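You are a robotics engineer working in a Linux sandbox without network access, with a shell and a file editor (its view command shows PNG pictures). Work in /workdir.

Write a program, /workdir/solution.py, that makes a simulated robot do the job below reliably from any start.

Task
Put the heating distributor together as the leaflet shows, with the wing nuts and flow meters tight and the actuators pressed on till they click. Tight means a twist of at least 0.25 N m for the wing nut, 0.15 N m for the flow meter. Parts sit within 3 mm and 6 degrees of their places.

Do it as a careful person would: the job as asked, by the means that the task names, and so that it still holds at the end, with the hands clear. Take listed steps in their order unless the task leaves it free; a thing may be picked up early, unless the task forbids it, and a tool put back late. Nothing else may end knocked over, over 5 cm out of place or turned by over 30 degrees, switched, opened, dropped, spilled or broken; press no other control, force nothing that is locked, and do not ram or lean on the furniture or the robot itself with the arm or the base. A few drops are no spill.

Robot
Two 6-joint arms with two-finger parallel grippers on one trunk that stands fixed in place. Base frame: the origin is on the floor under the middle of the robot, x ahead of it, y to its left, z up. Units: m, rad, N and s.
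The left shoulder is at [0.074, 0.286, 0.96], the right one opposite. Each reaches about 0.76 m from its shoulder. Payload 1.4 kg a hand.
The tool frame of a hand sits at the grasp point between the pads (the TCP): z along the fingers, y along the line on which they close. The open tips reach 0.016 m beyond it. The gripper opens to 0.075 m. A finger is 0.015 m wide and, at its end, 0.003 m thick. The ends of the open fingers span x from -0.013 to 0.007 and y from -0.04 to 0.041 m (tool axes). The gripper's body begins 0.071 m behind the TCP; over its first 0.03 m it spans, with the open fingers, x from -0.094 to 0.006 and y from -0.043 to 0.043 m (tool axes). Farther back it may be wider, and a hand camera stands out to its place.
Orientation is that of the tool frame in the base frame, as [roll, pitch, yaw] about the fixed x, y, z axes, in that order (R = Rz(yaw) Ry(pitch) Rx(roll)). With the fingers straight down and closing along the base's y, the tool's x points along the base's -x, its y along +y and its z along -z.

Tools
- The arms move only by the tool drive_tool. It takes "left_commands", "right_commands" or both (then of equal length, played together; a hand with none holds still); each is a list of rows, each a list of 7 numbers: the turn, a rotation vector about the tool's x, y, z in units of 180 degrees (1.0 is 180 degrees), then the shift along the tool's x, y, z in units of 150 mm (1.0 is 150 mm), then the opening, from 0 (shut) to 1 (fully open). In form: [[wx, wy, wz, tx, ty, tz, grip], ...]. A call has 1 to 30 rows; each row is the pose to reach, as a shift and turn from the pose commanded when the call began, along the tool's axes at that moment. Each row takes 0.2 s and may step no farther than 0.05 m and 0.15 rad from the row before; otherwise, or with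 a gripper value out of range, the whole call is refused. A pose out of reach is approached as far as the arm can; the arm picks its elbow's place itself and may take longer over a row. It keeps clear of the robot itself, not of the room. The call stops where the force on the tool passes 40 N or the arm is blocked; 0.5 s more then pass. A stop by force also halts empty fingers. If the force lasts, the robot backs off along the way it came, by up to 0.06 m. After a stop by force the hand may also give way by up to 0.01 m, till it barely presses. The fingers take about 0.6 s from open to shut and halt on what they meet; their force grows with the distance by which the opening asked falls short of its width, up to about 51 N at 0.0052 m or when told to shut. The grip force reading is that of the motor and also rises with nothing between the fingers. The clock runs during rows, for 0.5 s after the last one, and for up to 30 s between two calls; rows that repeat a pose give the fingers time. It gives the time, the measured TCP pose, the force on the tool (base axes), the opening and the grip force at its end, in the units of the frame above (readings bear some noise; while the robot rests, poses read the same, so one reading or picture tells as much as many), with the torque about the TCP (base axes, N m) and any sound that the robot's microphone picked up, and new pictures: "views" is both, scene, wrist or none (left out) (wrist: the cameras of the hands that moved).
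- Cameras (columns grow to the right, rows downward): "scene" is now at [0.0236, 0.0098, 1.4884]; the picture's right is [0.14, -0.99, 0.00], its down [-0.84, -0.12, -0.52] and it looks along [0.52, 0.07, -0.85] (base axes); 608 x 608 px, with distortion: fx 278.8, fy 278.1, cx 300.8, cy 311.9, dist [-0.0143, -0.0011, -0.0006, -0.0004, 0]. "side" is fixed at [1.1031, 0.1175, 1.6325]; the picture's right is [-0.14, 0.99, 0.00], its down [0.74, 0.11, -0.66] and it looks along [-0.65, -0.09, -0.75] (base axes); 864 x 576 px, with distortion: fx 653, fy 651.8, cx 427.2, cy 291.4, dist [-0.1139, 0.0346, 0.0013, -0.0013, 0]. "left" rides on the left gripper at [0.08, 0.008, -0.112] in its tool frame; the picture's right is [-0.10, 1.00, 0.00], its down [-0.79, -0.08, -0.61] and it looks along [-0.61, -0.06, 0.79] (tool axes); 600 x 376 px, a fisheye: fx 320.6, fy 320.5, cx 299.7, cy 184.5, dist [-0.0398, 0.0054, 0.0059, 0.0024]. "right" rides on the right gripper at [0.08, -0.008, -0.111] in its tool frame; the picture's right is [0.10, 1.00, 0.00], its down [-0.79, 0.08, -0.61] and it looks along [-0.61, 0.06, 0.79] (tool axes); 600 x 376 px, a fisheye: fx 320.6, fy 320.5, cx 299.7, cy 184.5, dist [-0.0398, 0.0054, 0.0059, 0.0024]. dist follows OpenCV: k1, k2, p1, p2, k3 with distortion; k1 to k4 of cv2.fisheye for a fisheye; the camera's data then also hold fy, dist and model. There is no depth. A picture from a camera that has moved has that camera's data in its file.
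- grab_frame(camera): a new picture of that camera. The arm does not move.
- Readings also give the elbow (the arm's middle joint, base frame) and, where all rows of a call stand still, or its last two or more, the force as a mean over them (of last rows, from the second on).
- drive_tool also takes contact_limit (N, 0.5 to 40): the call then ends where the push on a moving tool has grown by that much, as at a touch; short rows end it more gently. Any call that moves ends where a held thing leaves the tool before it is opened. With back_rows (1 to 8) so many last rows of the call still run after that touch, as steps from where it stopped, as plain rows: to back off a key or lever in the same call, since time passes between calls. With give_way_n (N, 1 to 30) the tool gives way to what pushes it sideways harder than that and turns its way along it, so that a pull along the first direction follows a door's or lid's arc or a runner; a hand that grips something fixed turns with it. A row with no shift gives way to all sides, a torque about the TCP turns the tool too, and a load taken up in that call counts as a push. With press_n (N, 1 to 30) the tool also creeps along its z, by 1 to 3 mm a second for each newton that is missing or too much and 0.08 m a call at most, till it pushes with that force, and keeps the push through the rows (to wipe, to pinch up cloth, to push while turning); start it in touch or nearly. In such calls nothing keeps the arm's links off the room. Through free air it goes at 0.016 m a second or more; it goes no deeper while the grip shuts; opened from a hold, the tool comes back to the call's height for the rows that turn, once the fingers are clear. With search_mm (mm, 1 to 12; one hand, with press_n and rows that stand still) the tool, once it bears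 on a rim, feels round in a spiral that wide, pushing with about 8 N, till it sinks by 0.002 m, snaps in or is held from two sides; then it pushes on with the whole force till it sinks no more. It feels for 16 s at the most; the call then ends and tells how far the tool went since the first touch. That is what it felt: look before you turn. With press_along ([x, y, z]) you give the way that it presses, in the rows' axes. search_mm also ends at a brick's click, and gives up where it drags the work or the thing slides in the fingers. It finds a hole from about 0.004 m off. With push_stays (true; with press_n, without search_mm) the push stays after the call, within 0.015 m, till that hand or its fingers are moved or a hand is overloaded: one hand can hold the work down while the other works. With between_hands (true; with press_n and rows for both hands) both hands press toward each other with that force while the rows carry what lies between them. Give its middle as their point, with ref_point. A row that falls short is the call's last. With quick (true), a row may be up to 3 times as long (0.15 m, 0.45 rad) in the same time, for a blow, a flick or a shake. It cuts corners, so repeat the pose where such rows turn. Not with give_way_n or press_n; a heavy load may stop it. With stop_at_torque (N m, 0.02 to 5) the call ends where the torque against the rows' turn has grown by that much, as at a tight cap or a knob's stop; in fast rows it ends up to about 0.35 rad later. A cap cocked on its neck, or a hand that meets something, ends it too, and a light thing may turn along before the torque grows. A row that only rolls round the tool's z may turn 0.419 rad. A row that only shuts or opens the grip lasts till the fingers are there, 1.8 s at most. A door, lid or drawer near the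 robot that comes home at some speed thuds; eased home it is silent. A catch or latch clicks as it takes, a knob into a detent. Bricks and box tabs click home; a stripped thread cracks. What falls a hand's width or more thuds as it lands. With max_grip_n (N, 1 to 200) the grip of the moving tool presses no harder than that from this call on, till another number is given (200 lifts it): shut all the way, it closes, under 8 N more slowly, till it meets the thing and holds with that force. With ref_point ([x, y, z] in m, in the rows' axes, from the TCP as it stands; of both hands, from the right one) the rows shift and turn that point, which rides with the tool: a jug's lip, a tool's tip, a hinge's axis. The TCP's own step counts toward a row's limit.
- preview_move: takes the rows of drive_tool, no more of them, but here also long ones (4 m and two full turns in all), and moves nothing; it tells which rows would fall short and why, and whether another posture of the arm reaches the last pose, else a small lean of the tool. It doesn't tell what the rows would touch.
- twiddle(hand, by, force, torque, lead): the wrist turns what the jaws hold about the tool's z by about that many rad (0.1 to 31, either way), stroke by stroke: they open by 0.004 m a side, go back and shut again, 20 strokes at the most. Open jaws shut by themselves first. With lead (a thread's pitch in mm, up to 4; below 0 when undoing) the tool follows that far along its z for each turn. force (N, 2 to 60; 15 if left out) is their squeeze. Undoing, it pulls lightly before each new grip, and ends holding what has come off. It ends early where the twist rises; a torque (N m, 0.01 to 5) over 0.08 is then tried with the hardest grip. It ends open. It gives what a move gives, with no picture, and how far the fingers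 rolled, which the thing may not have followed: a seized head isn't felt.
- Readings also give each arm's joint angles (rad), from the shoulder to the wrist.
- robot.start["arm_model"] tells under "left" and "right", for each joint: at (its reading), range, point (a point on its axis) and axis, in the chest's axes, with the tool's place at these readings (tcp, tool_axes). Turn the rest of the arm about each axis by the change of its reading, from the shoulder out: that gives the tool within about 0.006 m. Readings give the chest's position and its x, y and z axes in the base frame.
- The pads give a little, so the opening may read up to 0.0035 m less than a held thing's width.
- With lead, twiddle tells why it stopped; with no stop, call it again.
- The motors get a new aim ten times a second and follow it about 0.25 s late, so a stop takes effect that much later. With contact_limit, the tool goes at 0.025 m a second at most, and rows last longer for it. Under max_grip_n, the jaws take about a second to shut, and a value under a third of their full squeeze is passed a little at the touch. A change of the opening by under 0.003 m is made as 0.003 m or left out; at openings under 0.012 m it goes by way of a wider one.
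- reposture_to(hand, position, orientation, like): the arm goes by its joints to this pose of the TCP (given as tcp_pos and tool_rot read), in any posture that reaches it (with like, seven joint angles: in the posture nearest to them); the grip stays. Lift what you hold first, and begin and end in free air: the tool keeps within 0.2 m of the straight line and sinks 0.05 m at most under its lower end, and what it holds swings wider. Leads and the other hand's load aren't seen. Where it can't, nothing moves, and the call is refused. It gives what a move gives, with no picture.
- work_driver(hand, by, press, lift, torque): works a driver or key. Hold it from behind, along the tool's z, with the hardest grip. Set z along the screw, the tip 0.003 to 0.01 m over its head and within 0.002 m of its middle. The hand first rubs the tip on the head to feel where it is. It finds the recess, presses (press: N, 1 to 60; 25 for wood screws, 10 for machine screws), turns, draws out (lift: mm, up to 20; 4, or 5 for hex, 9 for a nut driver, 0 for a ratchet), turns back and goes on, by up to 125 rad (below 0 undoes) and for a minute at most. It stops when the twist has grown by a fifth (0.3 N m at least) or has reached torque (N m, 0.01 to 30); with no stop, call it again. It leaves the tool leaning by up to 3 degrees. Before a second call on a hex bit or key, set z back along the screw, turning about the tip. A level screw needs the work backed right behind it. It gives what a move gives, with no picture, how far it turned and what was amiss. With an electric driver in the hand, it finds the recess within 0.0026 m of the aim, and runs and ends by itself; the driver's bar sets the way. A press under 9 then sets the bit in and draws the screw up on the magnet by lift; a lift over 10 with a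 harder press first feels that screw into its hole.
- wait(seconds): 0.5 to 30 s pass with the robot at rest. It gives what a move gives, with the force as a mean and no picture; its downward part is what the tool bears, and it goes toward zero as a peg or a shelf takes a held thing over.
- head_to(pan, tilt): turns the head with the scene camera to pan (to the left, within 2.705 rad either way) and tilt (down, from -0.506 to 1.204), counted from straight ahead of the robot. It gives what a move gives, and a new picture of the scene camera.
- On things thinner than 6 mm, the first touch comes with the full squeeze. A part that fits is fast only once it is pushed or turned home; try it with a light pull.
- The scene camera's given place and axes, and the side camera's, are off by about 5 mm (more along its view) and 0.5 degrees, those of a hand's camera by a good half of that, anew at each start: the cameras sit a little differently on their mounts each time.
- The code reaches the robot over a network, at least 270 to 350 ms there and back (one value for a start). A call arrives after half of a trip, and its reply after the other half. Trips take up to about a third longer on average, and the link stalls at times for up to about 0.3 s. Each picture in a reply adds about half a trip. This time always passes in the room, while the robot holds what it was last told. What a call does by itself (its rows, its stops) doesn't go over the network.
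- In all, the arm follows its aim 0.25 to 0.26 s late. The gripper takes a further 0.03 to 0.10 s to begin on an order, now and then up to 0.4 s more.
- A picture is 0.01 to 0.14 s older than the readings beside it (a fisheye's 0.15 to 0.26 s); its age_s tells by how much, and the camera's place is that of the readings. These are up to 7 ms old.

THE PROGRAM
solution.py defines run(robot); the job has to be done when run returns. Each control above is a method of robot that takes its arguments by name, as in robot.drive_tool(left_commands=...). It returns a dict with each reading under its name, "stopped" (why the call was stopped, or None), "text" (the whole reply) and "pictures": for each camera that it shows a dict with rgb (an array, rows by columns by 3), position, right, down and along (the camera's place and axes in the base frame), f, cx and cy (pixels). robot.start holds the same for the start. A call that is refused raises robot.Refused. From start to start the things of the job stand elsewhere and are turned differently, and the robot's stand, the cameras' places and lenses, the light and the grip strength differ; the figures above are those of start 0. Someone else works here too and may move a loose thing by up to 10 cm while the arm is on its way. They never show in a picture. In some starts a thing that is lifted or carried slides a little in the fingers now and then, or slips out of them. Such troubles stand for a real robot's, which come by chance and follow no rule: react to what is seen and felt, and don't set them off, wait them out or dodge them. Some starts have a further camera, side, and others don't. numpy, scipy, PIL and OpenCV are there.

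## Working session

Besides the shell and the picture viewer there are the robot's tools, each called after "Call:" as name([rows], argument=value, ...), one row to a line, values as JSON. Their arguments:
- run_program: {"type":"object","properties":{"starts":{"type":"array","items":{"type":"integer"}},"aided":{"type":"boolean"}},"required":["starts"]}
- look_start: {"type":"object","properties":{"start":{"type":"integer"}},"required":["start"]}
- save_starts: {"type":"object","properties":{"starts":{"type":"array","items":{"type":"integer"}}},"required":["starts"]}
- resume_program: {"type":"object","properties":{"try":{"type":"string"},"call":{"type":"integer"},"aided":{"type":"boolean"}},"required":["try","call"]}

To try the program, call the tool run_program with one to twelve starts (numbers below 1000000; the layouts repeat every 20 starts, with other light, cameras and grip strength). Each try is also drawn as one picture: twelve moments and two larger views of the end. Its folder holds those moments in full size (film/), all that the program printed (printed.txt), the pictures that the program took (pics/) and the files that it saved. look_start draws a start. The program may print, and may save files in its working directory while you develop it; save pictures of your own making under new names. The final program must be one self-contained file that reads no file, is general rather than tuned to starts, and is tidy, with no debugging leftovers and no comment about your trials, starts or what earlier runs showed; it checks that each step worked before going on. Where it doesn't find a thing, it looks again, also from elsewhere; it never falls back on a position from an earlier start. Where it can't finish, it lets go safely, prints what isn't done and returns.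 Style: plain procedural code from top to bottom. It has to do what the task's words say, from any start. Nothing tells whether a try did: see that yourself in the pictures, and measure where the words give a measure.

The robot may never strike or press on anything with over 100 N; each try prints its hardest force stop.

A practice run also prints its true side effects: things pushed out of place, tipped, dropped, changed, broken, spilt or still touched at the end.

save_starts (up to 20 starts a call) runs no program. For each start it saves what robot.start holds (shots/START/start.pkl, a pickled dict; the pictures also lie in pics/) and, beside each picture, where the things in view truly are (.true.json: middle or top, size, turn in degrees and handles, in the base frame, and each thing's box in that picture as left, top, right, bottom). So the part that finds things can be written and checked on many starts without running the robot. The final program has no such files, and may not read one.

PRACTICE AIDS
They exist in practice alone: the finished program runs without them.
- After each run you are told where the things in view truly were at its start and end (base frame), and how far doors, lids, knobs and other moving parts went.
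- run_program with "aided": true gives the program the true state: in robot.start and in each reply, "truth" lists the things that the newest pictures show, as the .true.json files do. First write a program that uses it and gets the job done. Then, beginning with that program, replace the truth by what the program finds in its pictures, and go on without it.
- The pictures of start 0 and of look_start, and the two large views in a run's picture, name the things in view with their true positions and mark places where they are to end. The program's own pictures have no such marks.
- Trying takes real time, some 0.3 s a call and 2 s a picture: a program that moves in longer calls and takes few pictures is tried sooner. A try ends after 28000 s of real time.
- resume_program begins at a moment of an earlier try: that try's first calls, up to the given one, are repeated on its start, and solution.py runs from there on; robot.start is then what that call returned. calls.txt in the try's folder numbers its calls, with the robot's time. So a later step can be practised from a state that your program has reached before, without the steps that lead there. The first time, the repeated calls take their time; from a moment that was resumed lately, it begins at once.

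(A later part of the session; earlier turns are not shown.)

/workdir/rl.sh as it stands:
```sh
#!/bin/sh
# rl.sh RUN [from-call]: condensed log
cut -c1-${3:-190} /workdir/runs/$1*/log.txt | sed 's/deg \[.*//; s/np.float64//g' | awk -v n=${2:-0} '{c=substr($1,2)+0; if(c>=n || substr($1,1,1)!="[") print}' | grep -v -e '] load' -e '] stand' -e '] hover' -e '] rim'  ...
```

View /workdir/runs/046_start202/film.png

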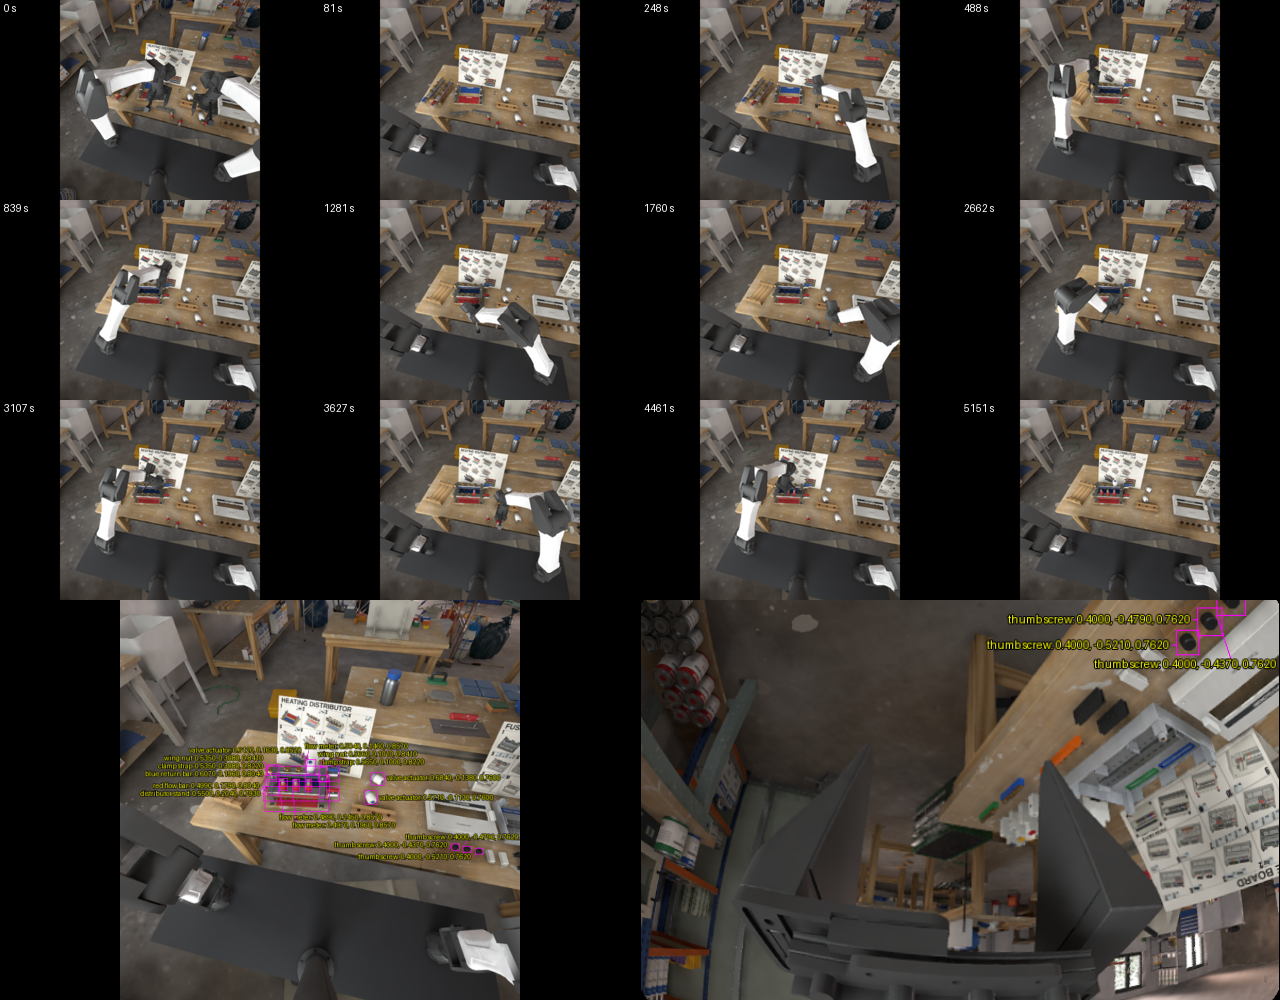

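```bash
cd /workdir && ./rl.sh 046_start207 432 150 | grep -v -e STROKE | head -42; echo; ./rl.sh 046_start208 1199 150 | grep -e drag -e SETB -e aside -e plan | head -40
```

```text
[433 t1081] track nut 0.36 0.50 27 shown 0.86 0 [1.5 0.9 0.5] mm [-0.1 -0.   1. ] deg
[438 t1093] dragged ([0.801, -0.206, 0.747], 123.0, 118)
[440 t1100] locate nut 0.62 0.47 60 3 [ 68.8 -14.1   2.5] mm [  0.1  20.9 118.8] deg
[442 t1108] locate nut 0.28 0.42 28 3 [ 2.9 -0.1 -2. ] mm [0.3 0.3 0.6] deg
[442 t1108] drag nut right 54/62 3 [-58.   15.5   0. ]
[444 t1114] track nut 0.49 0.34 53 shown 1.00 2 [-6.9 -3.1  4.3] mm [ -32.1  -21.  -110.7] deg
[444 t1114] SETBACK the nut does not lie as expected
[445 t1117] drag nut right 60/67 3 [-52.  30.   0.]
[447 t1120] track nut 0.54 0.36 59 shown 1.00 2 [0.6 0.4 0.2] mm [-0.4 -0.1  0.2] deg
[449 t1124] track nut 0.48 0.31 51 shown 1.00 2 [ 0.2  0.6 -0.3] mm [-0.1 -0.1  1.6] deg
[453 t1135] dragged ([0.798, -0.205, 0.748], 119.0, 90)
[455 t1142] locate nut 0.76 0.62 82 4 [ 50.8 -24.9  -4.3] mm [ -0.1 -31.8   0.1] deg
[457 t1149] locate nut 0.70 0.65 78 4 [-1.8 -1.8  1.1] mm [-0.2  0.2 -0.4] deg
[457 t1149] drag nut right 54/62 3 [-60.   0.   0.]
[459 t1154] track nut 0.50 0.61 51 shown 1.00 4 [ 0.5 -1.  -0.7] mm [-0.1 -0.   0.1] deg
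[461 t1158] track nut 0.51 0.52 50 shown 1.00 4 [-0.5 -1.6 -0.1] mm [-0.4  0.5  0.9] deg
[467 t1171] dragged ([0.803, -0.205, 0.747], 124.0, 118)
[469 t1179] locate nut 0.62 0.47 66 2 [72.2  3.6  1.9] mm [-0.2 31.3  0. ] deg
[469 t1179] locate actuator 0.89 0.71 116 0 [-1.1  0.4  1.1] mm [-0.1  0.  -1. ] deg
[471 t1186] locate nut 0.51 0.40 56 2 [-2.   0.1  0.6] mm [0.3 0.2 0.2] deg
[471 t1186] drag nut right 60/67 3 [-58.   15.5   0. ]
[473 t1192] track nut 0.46 0.33 46 shown 1.00 2 [-3.   0.4 -2.4] mm [0.5 0.3 0.5] deg
[475 t1195] track nut 0.53 0.30 57 shown 1.00 2 [-4.   0.1 -2.7] mm [0.5 0.3 0.5] deg
[479 t1206] dragged ([0.804, -0.204, 0.747], 124.0, 118)
[481 t1213] locate nut 0.54 0.53 52 2 [ 52.8 -16.    6.1] mm [0.3 0.1 4.2] deg
[483 t1220] locate nut 0.45 0.48 49 2 [ 3.9 -1.9 -1.8] mm [-0.6 -0.3 -3.6] deg
[483 t1220] drag nut right 60/67 3 [-52.  30.   0.]
[485 t1227] track nut 0.52 0.38 56 shown 1.00 2 [ 4.5 -2.8  0.4] mm [ 1.2  0.9 -1.9] deg
[489 t1233] track nut 0.56 0.36 61 shown 1.00 2 [ 3.9 -2.4 -1. ] mm [ 0.4  0.2 -3.8] deg
[493 t1244] dragged ([0.802, -0.203, 0.748], 121.0, 90)
[495 t1251] locate nut 0.71 0.64 77 4 [ 41.6 -26.7   0.7] mm [  0.2 -31.8  -0.2] deg
[497 t1258] locate nut 0.58 0.66 64 4 [ 7.1 -1.4 -2.4] mm [ 0.1 -0.7 -0.6] deg
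[497 t1258] drag nut right 60/67 3 [-52.  30.   0.]
[499 t1264] track nut 0.59 0.59 61 shown 1.00 4 [ 0.2 -1.4 -0. ] mm [-0.2  0.1  0.3] deg
[502 t1269] track nut 0.48 0.49 48 shown 1.00 4 [1.3 0.3 0.6] mm [ 0.  -0.3 -0. ] deg
[506 t1280] dragged ([0.807, -0.203, 0.747], 125.0, 118)
[508 t1287] locate nut 0.66 0.52 69 2 [ 50.7 -28.2   5.8] mm [-0.5 31.7 -3.6] deg
[510 t1294] locate nut 0.11 0.29 12 2 [ 0.4 -1.  -3.1] mm [ 0.9  0.6 -0.3] deg
[510 t1294] drag nut right 60/67 3 [-52.  30.   0.]
[512 t1300] track nut 0.63 0.39 59 shown 1.00 2 [ 5.5 -3.8  1.1] mm [-0.6 -0.5  1.5] deg
[514 t1303] track nut 0.15 0.24 16 shown 1.00 2 [1.1 0.4 1.1] mm [-0.6 -0.4  0.4] deg
[514 t1303] SETBACK the nut is not where it was

[1199 t2963] drag actuator right 72/76 3 [-29.4 -51.    0. ]
[1213 t3001] dragged ([0.802, -0.362, 0.76], 171.0, 90)
[1217 t3015] drag actuator right 72/76 3 [-15.3 -57.1   0. ]
[1227 t3046] dragged ([0.792, -0.397, 0.767], -142.0, 173)
[1229 t3053] drag actuator right 54/62 0 [ 0. 72.  0.]
[1243 t3086] dragged ([0.814, -0.336, 0.767], -164.0, 168)
[1246 t3095] drag actuator right 72/76 3 [-15.   0.   0.]
[1255 t3118] dragged ([0.811, -0.339, 0.766], -165.0, 180)
[1257 t3125] drag actuator right 72/76 3 [-15.   0.   0.]
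[1265 t3147] dragged ([0.811, -0.339, 0.766], -165.0, 180)
[1267 t3154] drag actuator right 72/76 3 [-15.   0.   0.]
[1277 t3179] dragged ([0.813, -0.34, 0.766], -166.0, 180)
[1279 t3186] drag actuator right 72/76 3 [-15.   0.   0.]
[1288 t3209] dragged ([0.814, -0.341, 0.766], -168.0, 180)
[1290 t3216] drag actuator right 72/76 3 [-15.   0.   0.]
[1300 t3240] dragged ([0.815, -0.342, 0.766], -168.0, 180)
[1302 t3248] drag actuator right 72/76 3 [-15.   0.   0.]
[1310 t3269] dragged ([0.815, -0.342, 0.766], -169.0, 180)
[1312 t3276] drag actuator right 72/76 3 [-15.   0.   0.]
[1321 t3299] dragged ([0.815, -0.342, 0.766], -169.0, 180)
[1321 t3299] SETBACK the actuator does not come to hand
[1326 t3312] drag actuator right 72/76 3 [-15.   0.   0.]
[1336 t3336] dragged ([0.816, -0.342, 0.767], -169.0, 180)
[1338 t3343] drag actuator right 72/76 3 [-15.   0.   0.]
[1346 t3364] dragged ([0.819, -0.34, 0.766], -168.0, 180)
[1348 t3372] drag actuator right 72/76 3 [-15.   0.   0.]
[1356 t3394] dragged ([0.82, -0.341, 0.766], -170.0, 180)
[1358 t3401] drag actuator right 72/76 3 [-15.   0.   0.]
[1366 t3422] dragged ([0.821, -0.342, 0.766], -171.0, 180)
[1368 t3430] drag actuator right 72/76 3 [-15.   0.   0.]
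[1376 t3451] dragged ([0.823, -0.343, 0.767], -173.0, 180)
[1378 t3458] drag actuator right 72/76 3 [-15.   0.   0.]
[1391 t3487] dragged ([0.824, -0.344, 0.767], -174.0, 180)
[1393 t3495] drag actuator right 72/76 3 [-15.   0.   0.]
[1402 t3518] dragged ([0.826, -0.343, 0.766], -173.0, 180)
[1404 t3525] drag actuator right 72/76 3 [-15.   0.   0.]
[1412 t3546] dragged ([0.826, -0.343, 0.766], -173.0, 180)
[1414 t3554] drag actuator right 72/76 3 [-15.   0.   0.]
[1423 t3576] dragged ([0.828, -0.344, 0.766], -174.0, 180)
[1425 t3584] drag actuator right 72/76 3 [-15.   0.   0.]
```

```bash
cd /workdir
./rl.sh 046_start210 0 130 | awk -F'[[ ]' '$2<125' | grep -i -e actuator -e survey -e found | head -24; sed -n '/^def patches/,/^def confirm/p' src/p3c_find.py; sed -n '/^def get_bearings/,$p' src/p5_calib.py; python3 sv.py 046_start210 1 1.6 0 >/dev/null
```

```text
[44 t137] locate actuator 0.09 0.39 11 0 [-3.5  0.1 -0.9] mm [-0.   0.1 -2.8] deg
[44 t137] locate actuator 0.94 0.77 145 0 [-0.1 -2.  -0.5] mm [-0.3  0.4  3.8] deg
[46 t145] locate actuator 0.10 0.43 10 0 [-1.4 -1.6 -0.3] mm [-0.   0.  -1.8] deg
[50 t158] locate actuator 0.17 0.35 17 0 [ 3.8 -5.3 -1.4] mm [-0.   0.   4.9] deg
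[55 t177] locate actuator 0.88 0.84 129 0 [ 8.7 -0.4  0.7] mm [-0.1 -0.  18.7] deg
[66 t206] locate actuator 0.11 0.39 15 0 [-4.  -0.3 -0.9] mm [-0.   0.1 -2.1] deg
[68 t213] locate actuator 0.09 0.41 11 0 [-1.2 -0.9 -0.3] mm [-0.   0.  -1.8] deg
[73 t232] locate actuator 0.10 0.38 14 0 [-5.4 -0.6 -1.5] mm [-0.   0.2  0.1] deg
[75 t239] locate actuator 0.11 0.39 11 0 [-2.1 -1.1 -0.2] mm [ 0. -0.  0.] deg
[77 t246] locate actuator 0.08 0.13 10 0 [2.2 1.8 0.1] mm [0.  0.  3.5] deg
[79 t253] locate actuator 0.01 0.21 1 0 [-2.  -1.7 -0.2] mm [ 0.   0.  -2.1] deg
[81 t260] locate actuator 0.14 0.41 17 0 [ 4.4 -1.3  0.3] mm [ 0.   0.  -0.8] deg
[83 t267] locate actuator 0.00 0.21 0 0 [0.1 0.6 0.1] mm [ 0. -0. -0.] deg
[85 t274] locate actuator 0.24 0.57 27 0 [-0.9  0.2  0.1] mm [ 0.   0.  -3.5] deg
[85 t274] locate actuator 0.05 -0.00 3 0 [ 0.6 -2.2  4.9] mm [-0.   0.  -1.5] deg
[85 t274] locate actuator 0.10 -0.10 8 0 [4.1 1.4 0.6] mm [-0.  -0.   1.2] deg
[87 t280] locate actuator 0.32 0.49 32 0 [-3.7 -3.4 -0.4] mm [0.  0.  3.2] deg
[87 t280] locate actuator 0.20 0.50 17 0 [0.8 0.3 0.2] mm [0. 0. 2.] deg
[87 t280] locate actuator 0.67 0.30 63 0 [-2.6 -1.1  0.4] mm [ 0.   0.  -9.7] deg
[89 t285] locate actuator 0.23 0.46 30 0 [-1.5 -0.6 -0.5] mm [-0.  -0.   0.5] deg
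[89 t285] locate actuator 0.00 0.12 0 2 [ 0.   0.  -5.4] mm [0. 0. 0.] deg
[89 t285] locate actuator 0.05 -0.11 7 0 [ 3.6 -2.4 -2.7] mm [-0.   0.   3.6] deg
[91 t292] locate actuator 0.28 0.41 35 0 [ 0.2 -1.7 -0.4] mm [-0.1  0.   2.4] deg
[91 t292] locate actuator 0.24 0.47 21 0 [-3.6  1.8 -0.1] mm [-0.   0.1 -6.6] deg
def patches(view, gain, kind, count):
    """Where patches of a kind's stuff and size lie on the table within the arms' work, the clearest first."""
    _, stuff, size, _ = KINDS[kind]
    above = from_above(view, gain[stuff].clip(0, 1) ** 3, min(0.1, SHAPES[kind].high[2]) / 2)
    clear = ndimage.gaussian_filter(above, size / CELL) - ndimage.gaussian_filter(above, 2.5 * size / CELL)
    peaks = (clear == ndimage.maximum_filter(clear, int(3 * size / CELL))) & (clear > 0.003) & (S.table > (-0.05 if kind in BARS else 0.003))
    spots = GROUND[peaks][np.argsort(-clear[peaks])]
    spots = spots[spots[:, 0] < (0.95 if kind == 'leaflet' else 0.88)]
    for stand in things_of('stand'):
        spots = spots[np.abs(spots[:, 1] - stand.pose[1, 3]) < {'leaflet': 0.3, 'holder': 0.45}.get(kind, 0.62)]
    for leaflet in things_of('leaflet'):
        inside = apply(inverse(leaflet.pose), spots)
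        spots = spots[(np.abs(inside[:, 0]) > 0.22) | (inside[:, 1] < 0.005)]
    return list(spots[:count]) + [middle(bar) for bar in things_of(*BARS) if kind in BARS and bar.place is None]


def match_at(view, gain, kind, centre, reach, ways=(0,)):
    """The best (score, pose) of a kind near a point, in any heading."""
    count = 64 if kind in BARS else 18 if kind in SMALL else 32
    guesses = [laid(kind, centre, 2 * np.pi * k / count, posture) for k in range(count) for posture in ways]
    guesses = [guess for guess in guesses if kind != 'leaflet' or guess[0, 1] > 0.85]
    return search(view, gain, SHAPES[kind], guesses, reach, 2 * np.pi / count)


def candidates(view, kind, count, ways=(0,), left_out=()):
    """Distinct (score, pose) pairs of a kind in a picture, the best first."""
    gain, kept = gains(view, *left_out), []
    found = [match_at(view, gain, kind, spot, KINDS[kind][3], ways) for spot in patches(view, gain, kind, count)]
    for score, where in sorted(found, key=lambda pair: -pair[0]):
        if all(np.linalg.norm(centre_of(SHAPES[kind], where) - centre_of(SHAPES[kind], other)) > 0.02 for _, other in kept):
            kept.append((score, where))
    return kept


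def survey(view):
    """Take stock of the table from the head's picture."""
    map_table(view)
    for kind in ('stand', 'leaflet'):
        thing = add_thing(kind, candidates(view, kind, 3)[0][1])
        thing.pose = fit_thing(view, thing, (0.01, 0.01, 1e-4, 1e-4, 1e-4, 0.06), (6, 4, 3, 2, 2)).pose
    for _ in BARS:
        found = [(*pair, kind) for kind in BARS if not things_of(kind) for pair in candidates(view, kind, 3, range(3))]
        _, where, kind = max(found, key=lambda entry: entry[0])
        add_thing(kind, where)
    beneath = [levelled(bar.pose) @ pose((0, y, 0)) for bar in things_of(*BARS) for y in (-0.044, 0.044)]
    add_thing('rest', search(view, gains(view), SHAPES['rest'], beneath, 0.01, 0.1)[1])
    for kind in ('holder', 'strap', 'actuator', 'meter', 'nut'):
        for _, where in candidates(view, kind, KINDS[kind][0] + 5)[:KINDS[kind][0]]:
            add_thing(kind, where)


def map_clutter(view):
    """Note for each cell of the ground how far it is from anything, and anything big, that is no part of this job."""
    foreign = from_above(view, np.float32((gains(view)[:HAND].max(0) > 0.5) & (matches(view)[WOOD] < 0.25))) > 0.5
    S.bare = CELL * ndimage.distance_transform_edt(~opened(foreign & (S.table > 0.01), 0.012))
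    pieces = ndimage.label(opened(~opened(~foreign, 0.015) & (S.table > 0), 0.033))[0]
    S.clutter = CELL * ndimage.distance_transform_edt((pieces == 0) | (np.bincount(pieces.ravel())[pieces] * CELL ** 2 < 0.003))


def in_sight(view, thing, where):
    """The share of a thing at a pose that a picture would show."""
    points = apply(where, load_points(thing.kind))[::3]
    sight = points - view.pose[:3, 3]
    hidden = cast(scene_around(view, thing), view.pose[:3, 3], unit(sight))[0] < np.linalg.norm(sight, axis=1) - 0.008
    return np.mean(in_frame(view, points) & ~hidden)


def confirm(view, gain, thing, guess):
def get_bearings():
    """Find everything from the head, calibrate the arms on the stand, then look closely at each part."""
    for hand in HANDS:
        follow(hand, sweep(hand, joints(hand), PARKED[hand], 0.035))
    S.reply, S.things, S.head = S.robot.head_to(pan=0.2, tilt=1.0), [], np.eye(4)
    view = look('scene')
    survey(view)
    map_clutter(view)
    snap(view, 'head')
    calibrate()
    stand = things_of('stand')[0]
    S.head = stand.pose @ inverse(S.stand_seen)
    view.pose = S.head @ view.pose
    for thing in S.things:
        thing.pose = thing.pose if thing is stand else S.head @ thing.pose
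    map_table(view)
    map_clutter(view)
    for thing in sorted(things_of('strap', *BARS, *SMALL), key=lambda thing: middle(thing)[1]):
        if thing.seen > 0.33:
            inspect(thing)
```

View /workdir/v/a.png

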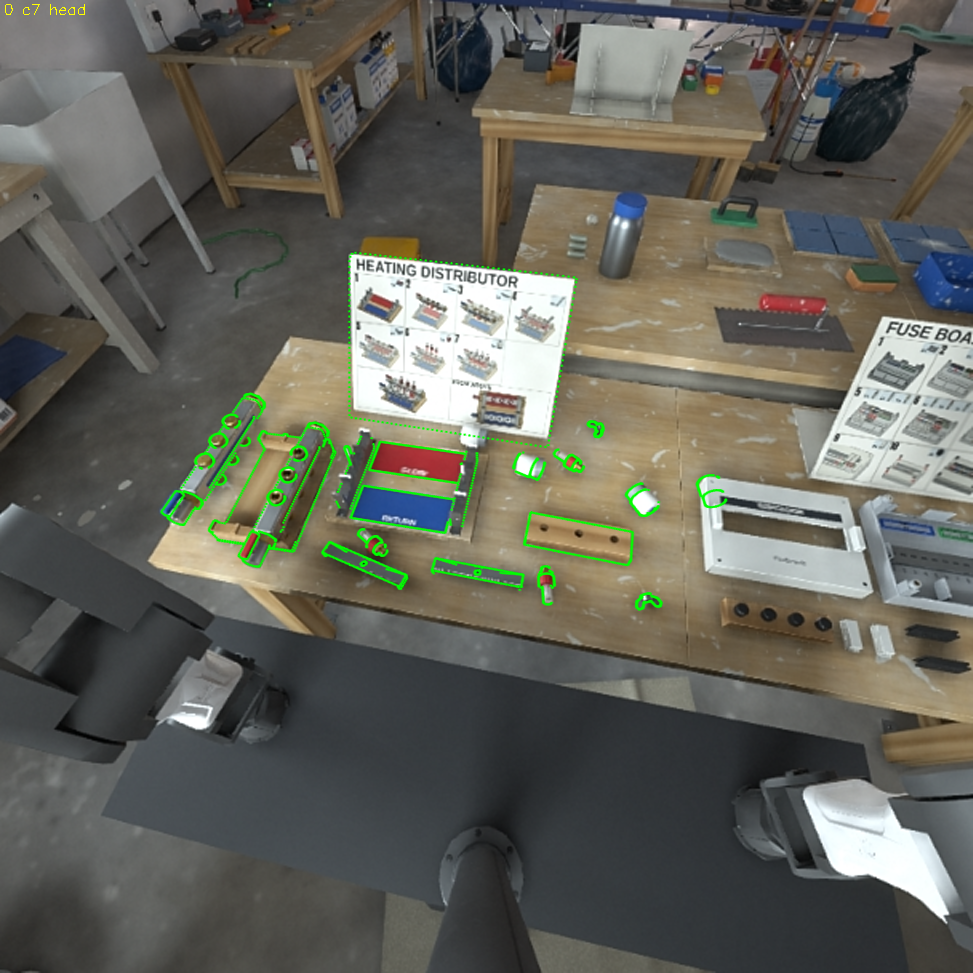

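```bash
cd /workdir && wc -l src/*.py && cat src/p1_base.py
```

```text
    83 src/dev.py
   337 src/p1_base.py
   170 src/p2_shapes.py
   201 src/p3_vision.py
    81 src/p3b_match.py
   220 src/p3c_find.py
   158 src/p4_plan.py
   175 src/p5_calib.py
   269 src/p6_carry.py
   342 src/p7_skills.py
   155 src/p8_screw.py
   192 src/p9_job.py
  2383 total
"""Assemble the heating distributor: bars, straps, wing nuts, flow meters, actuators.

Lengths are in metres unless a name or docstring says mm. A pose is a 4x4 matrix in the base frame.
"""
import functools
import itertools
from types import SimpleNamespace

import cv2
import numpy as np
from scipy import ndimage
from scipy.optimize import least_squares
from scipy.spatial import ConvexHull
from scipy.spatial.transform import Rotation

TABLE = 0.74
HANDS = ('left', 'right')
X, Y, Z = np.eye(3)
S = SimpleNamespace()


class Setback(Exception):
    """A step did not work out; the caller looks again and retries."""


def failure(hand, text):
    """A setback for which the hand's last target is to blame, so that the next plan prefers another."""
    S.arm[hand].failures += [S.arm[hand].target] * (S.arm[hand].target is not None)
    return Setback(text)


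# ---------------------------------------------------------------- geometry

def unit(v):
    return v / (np.linalg.norm(v, axis=-1, keepdims=True) + 1e-12)


def spin(axis, angle):
    """Rotation matrix about the x (0), y (1) or z (2) axis."""
    i, j = (axis + 1) % 3, (axis + 2) % 3
    matrix = np.eye(3)
    matrix[i, i] = matrix[j, j] = np.cos(angle)
    matrix[j, i] = np.sin(angle)
    matrix[i, j] = -matrix[j, i]
    return matrix


def pose(position=(0, 0, 0), rotation=np.eye(3)):
    matrix = np.eye(4)
    matrix[:3, :3], matrix[:3, 3] = rotation, position
    return matrix


def inverse(a):
    return pose(-a[:3, :3].T @ a[:3, 3], a[:3, :3].T)


def apply(a, points):
    return np.asarray(points, float) @ a[:3, :3].T + a[:3, 3]


def to_vector(a):
    return np.r_[a[:3, 3], Rotation.from_matrix(a[:3, :3]).as_rotvec()]


def from_vector(v):
    return pose(v[:3], Rotation.from_rotvec(np.array(v[3:], float)).as_matrix())


def lifted(a, height):
    return pose(Z * height) @ a


def backed(a, distance):
    return a @ pose(-Z * distance)


def turned_about(where, centre, angle):
    return pose(centre, spin(2, angle)) @ pose(-centre) @ where


def apart(a, b):
    """Distance and angle between two poses."""
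    step = to_vector(inverse(a) @ b)
    return np.linalg.norm(step[:3]), np.linalg.norm(step[3:])


def heading(v):
    return np.arctan2(v[1], v[0])


def levelled(where):
    return pose(np.r_[where[:2, 3], TABLE], spin(2, heading(where[:3, 0])))


# ---------------------------------------------------------------- arm kinematics
# Joints: base yaw, shoulder, elbow, wrist pitch, wrist yaw, roll.

BASE = {'left': np.array([0.06, 0.3, 0.96]), 'right': np.array([0.06, -0.3, 0.96])}
SIGN = {'left': np.array([-1, 1, 1, 1, -1, -1]), 'right': np.ones(6)}
LOW = np.array([-2.5, -1.535, 0.33, -1.535, -1.535, -2.059])
HIGH = np.array([2.5, 2.059, 3.054, 1.535, 1.535, 2.059])
AXES = (2, 1, 1, 1, 0, 2)
LINKS = np.array([[0.02, 0, 0], [0, 0, 0.264], [-0.06, 0, 0.245], [0, 0, 0.074], [0, 0, 0], [0.044, 0, 0.1663]])
FRICTION = np.array([[-4.8, -24, -20, -15, -13.7, -12], [3.4, 17, 14, 14, 12.7, 10]]) / 1000
STIFFNESS = np.array([80, 80, 80, 10, 10, 10])
BAR_CENTRE, BAR_WEIGHT = np.array([-0.016, 0, 0]), 7.5
BACKLASH = np.array([0.0029, 0.001, 0.0004, 0.0008, 0.0023, 0.0008])


def chain(hand, q):
    """The tool pose, and a point on and the direction of each joint axis."""
    rotation, point, points, axes = S.arm[hand].base[:3, :3], apply(S.arm[hand].base, BASE[hand]), [], []
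    for axis, angle, link in zip(AXES, q, LINKS):
        points.append(point)
        axes.append(rotation[:, axis])
        rotation = rotation @ spin(axis, angle)
        point = point + rotation @ link
    return pose(point, rotation), np.array(points), np.array(axes)


def forward(hand, q):
    return chain(hand, q)[0]


def as_read(hand, q):
    """The tool pose that the robot itself reckons from its motors' angles."""
    return inverse(S.arm[hand].base) @ forward(hand, q)


def offsets(hand, q):
    """By how much the joints stand off their motors' angles: a constant, and the sag under the arm's weight."""
    moments = np.cumsum(([8.5, 5.3, 1.76] * np.sin(np.cumsum(q[1:4]) - [0, 0.24, 0]))[::-1])[::-1]
    return S.arm[hand].offset + np.r_[0, [0.0007, 0.0003, 0.005] * (moments - [7.7, 5.2, 0]), 0, 0]


def solve_many(hand, tools):
    """Joint angles for an array of tool poses; a pose out of reach gets a straight elbow."""
    tools = inverse(S.arm[hand].base) @ tools
    rotation = tools[..., :3, :3]
    wrist = tools[..., :3, 3] - rotation @ LINKS[5] - BASE[hand]
    yaw = np.arctan2(wrist[..., 1], wrist[..., 0])
    ahead = np.cos(yaw) * rotation[..., 0, 2] + np.sin(yaw) * rotation[..., 1, 2]
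    aside = np.cos(yaw)[..., None] * rotation[..., 1, :] - np.sin(yaw)[..., None] * rotation[..., 0, :]
    pitch = np.arctan2(ahead, rotation[..., 2, 2]) % (2 * np.pi)
    out = np.hypot(wrist[..., 0], wrist[..., 1]) - LINKS[0, 0] - LINKS[3, 2] * np.sin(pitch)
    up = wrist[..., 2] - LINKS[3, 2] * np.cos(pitch)
    upper, fore = LINKS[1, 2], np.hypot(LINKS[2, 0], LINKS[2, 2])
    bend = np.arccos(np.clip((out ** 2 + up ** 2 - upper ** 2 - fore ** 2) / (2 * upper * fore), -1, 1))
    shoulder = np.arctan2(out, up) - np.arctan2(fore * np.sin(bend), upper + fore * np.cos(bend))
    elbow = bend + np.arctan2(-LINKS[2, 0], LINKS[2, 2])
    return np.stack([yaw, shoulder, elbow, pitch - shoulder - elbow, -np.arcsin(np.clip(aside[..., 2], -1, 1)),
                     np.arctan2(aside[..., 0], aside[..., 1])], -1)


def solve_joints(hand, tool, margin=0.0):
    """Joint angles that reach a tool pose and stay `margin` inside their limits, or None."""
    q = solve_many(hand, tool)
    return q if slack(hand, q) >= margin else None


def slack(hand, q):
    """How far the joints are from their limits, as the motors read them; 0.01 m of spare reach counts as 0.1 rad."""
    read = q - S.arm[hand].offset
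    return np.minimum(np.minimum(read - LOW, HIGH - read).min(-1), 0.64 * (read[..., 2] - 0.24) ** 2)


def pointing(azimuth, tilt=0.0, roll=0.0):
    """Tool rotation with the fingers down, tipped towards an azimuth; at no roll the camera trails."""
    return spin(2, azimuth) @ spin(1, -tilt) @ spin(2, roll) @ np.diag([-1.0, 1, -1])


def bearing(hand, point):
    return heading(point - BASE[hand])


def radius(hand, point):
    return np.linalg.norm((point - BASE[hand])[:2])


# ---------------------------------------------------------------- moving the arms
# A joint stops short of its aim by its friction and yields to loads, so the aims run ahead of the path.

def begin(robot):
    S.robot, S.reply, S.things, S.arm, S.balance = robot, robot.start, [], {}, {}
    S.random, S.head, S.blanks, S.snapped = np.random.default_rng(0), np.eye(4), [], False
    for hand in HANDS:
        S.arm[hand] = SimpleNamespace(offset=np.zeros(6), base=np.eye(4), mount=np.eye(4), side=np.zeros(6),
                                      lag=FRICTION.copy(), aim=None, width=0.075, load=None, hold=None, taken=None,
                                      weight=0.0, squeeze=200, gripped=0.0, view=None, target=None, failures=[])
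        take_over(hand)


def jacobian(hand, q, point):
    _, points, axes = chain(hand, q)
    return np.hstack([np.cross(axes, point - points), axes]).T


def readings(hand):
    """The motors' angles, refined by the steadier reading of the tool's pose."""
    q = SIGN[hand] * (np.array(S.reply[hand + '_joint angles'])[[0, 1, 3, 4, 5, 6]] - [0, 0, 0, 0, np.pi / 2, 0])
    tool, weight = as_read(hand, q), np.repeat([8.0, 1.5], 3)
    turn = Rotation.from_euler('xyz', S.reply[hand + '_tool_rot']) * Rotation.from_matrix(tool[:3, :3].T)
    miss = weight * np.r_[S.reply[hand + '_tcp_pos'] - tool[:3, 3], turn.as_rotvec()]
    effect = weight[:, None] * jacobian(hand, q, forward(hand, q)[:3, 3])
    return q + np.linalg.solve(effect.T @ effect + 0.2 * np.eye(6), effect.T @ miss)


def joints(hand):
    q = readings(hand)
    return q + offsets(hand, q) - BACKLASH * S.arm[hand].side


def tool_pose(hand):
    return forward(hand, joints(hand))


def opening(hand):
    return S.reply[hand + '_opening']


def take_over(hand):
    """Command the pose that the arm has, so that its aim is known again."""
    S.arm[hand].aim = readings(hand)
    tool = as_read(hand, S.arm[hand].aim)
    try:
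        S.reply = S.robot.reposture_to(hand=hand, position=tool[:3, 3].tolist(), like=list(S.reply[hand + '_joint angles']),
                                       orientation=Rotation.from_matrix(tool[:3, :3]).as_euler('xyz').tolist())
    except S.robot.Refused:
        pass


def drive(hand, aims, width=None, **options):
    """Send motor aims as rows. Returns whether all of them were played."""
    arm = S.arm[hand]
    steps = [] if width is None or abs(width - arm.width) < 0.001 else [arm.aim]
    arm.width = arm.width if width is None else float(np.clip(width, 0, 0.075))
    for before, after in zip([arm.aim] + list(aims), aims):
        distance, angle = apart(forward(hand, before), forward(hand, after))
        count = int(max(distance / 0.04, angle / 0.125, np.abs(after - before).max() / 0.2)) + 1
        steps += list(np.linspace(before, after, count + 1)[1:])
    for first in range(0, len(steps), 30):
        part, start = steps[first:first + 30], inverse(forward(hand, arm.aim))
        rows = [np.r_[to_vector(start @ forward(hand, q))[[3, 4, 5, 0, 1, 2]], arm.width] for q in part]
        rows = np.array(rows) / [np.pi, np.pi, np.pi, 0.15, 0.15, 0.15, 0.075]
        S.reply = S.robot.drive_tool(**{hand + '_commands': rows.tolist()}, **options)
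        arm.aim = part[-1]
        done = not S.reply['stopped'] and 'out of reach' not in S.reply['text']
        S.snapped |= 'snap' in S.reply['text'] or 'click' in S.reply['text']
        slipped = 'left the tool' in (S.reply['stopped'] or '')
        if not done:
            take_over(hand)
        if arm.load and not arm.width and (slipped or opening(hand) < 0.003):
            lost, arm.load, arm.weight = arm.load, None, 0
            lose(lost, tool_pose(hand) @ arm.hold)
            raise Setback('the %s slipped from the fingers' % lost.kind)
        if not done:
            return False
    return True


def aim_for(hand, q, lead, push=0.0):
    """The aim that brings the joints to `q` from the side `lead`, bearing the load and pushing down (per joint, in N)."""
    arm, tool = S.arm[hand], forward(hand, q)
    aim = q - offsets(hand, q) + arm.lag.mean(0) + lead * (arm.lag[1] - arm.lag[0]) / 2
    aim += BACKLASH * np.where(lead == 0, arm.side, lead) - push * jacobian(hand, q, tool[:3, 3])[2] / STIFFNESS
    if arm.weight:
        aim += arm.weight * jacobian(hand, q, apply(tool @ arm.hold, BAR_CENTRE))[2] / STIFFNESS
    return np.clip(aim, LOW + 0.01, HIGH - 0.01)


def follow(hand, path, width=None, free=True, push=0.0, pushing=False):
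    """Move through joint positions, one row each. A free move teaches how far the joints lag.

    A push builds up over the first rows, unless the hand is pushing already.
    """
    arm = S.arm[hand]
    before = readings(hand)
    start = last = joints(hand)
    lead, side, aims = np.zeros(6), arm.side, []
    for q in path:
        moving = np.abs(q - last) > 0.0011
        lead, last = np.where(moving, np.sign(q - last), lead), np.where(moving, q, last)
        aims += [] if aims or pushing else [aim_for(hand, start, 0.7 * lead)]
        aims.append(aim_for(hand, q, lead, push * (1 if pushing else min(1, len(aims) / min(len(path), 4)))))
    done = drive(hand, aims + aims[-1:], width)
    moved = readings(hand) - before
    arm.side = np.where(np.abs(np.array(path) - start).max(0) > 0.03, lead, np.clip(side + moved / BACKLASH, -1, 1))
    if free and done:
        miss = np.clip(path[-1] - joints(hand), -0.02, 0.02)
        arm.lag = np.clip(arm.lag + 0.4 * miss * [lead < 0, lead > 0], FRICTION - 0.02, FRICTION + 0.02)
    return done


def straight(hand, start, goal, stride=0.01):
    """Joint positions along a straight line of the tool, or None."""
    distance, angle = apart(start, goal)
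    count = int(max(distance / stride, angle / (6 * stride))) + 1
    step = to_vector(inverse(start) @ goal)
    path = [solve_joints(hand, start @ from_vector(step * k / count)) for k in range(1, count + 1)]
    return None if any(q is None for q in path) else path


def shift(hand, goal, stride=0.01, **options):
    path = straight(hand, tool_pose(hand), goal, stride)
    if path is None:
        raise failure(hand, 'the %s arm cannot go straight to its goal' % hand)
    return follow(hand, path, **options)


def settle(hand, goal, point, way, within, slop=(0.004, 0.03)):
    """Bring a point of the tool frame onto the line along `way` through its goal.

    The last millimetres are left to the wrist, which sticks least. `slop` is the error along the line and the
    angle that may remain.
    """
    across = np.eye(3) - np.outer(way, way)
    for attempt in range(7):
        q = joints(hand)
        tool = forward(hand, q)
        miss = apply(goal, point) - apply(tool, point)
        rough = abs(miss @ way) > slop[0] or apart(tool, goal)[1] > slop[1] or np.linalg.norm(across @ miss) > 0.005
        if rough and attempt < 3:
            shift(hand, goal, 0.005)
        elif np.linalg.norm(across @ miss) > within:
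            effect = across @ jacobian(hand, q, apply(tool, point))[:3, 3:5]
            q[3:5] += np.linalg.solve(effect.T @ effect + 1e-4 * np.eye(2), effect.T @ miss)
            follow(hand, [q])
        else:
            break


def set_jaws(hand, width, force=200):
    """Open or shut the fingers, with the joints slack."""
    drive(hand, [aim_for(hand, joints(hand), np.zeros(6))] * 2, width, max_grip_n=force)
```

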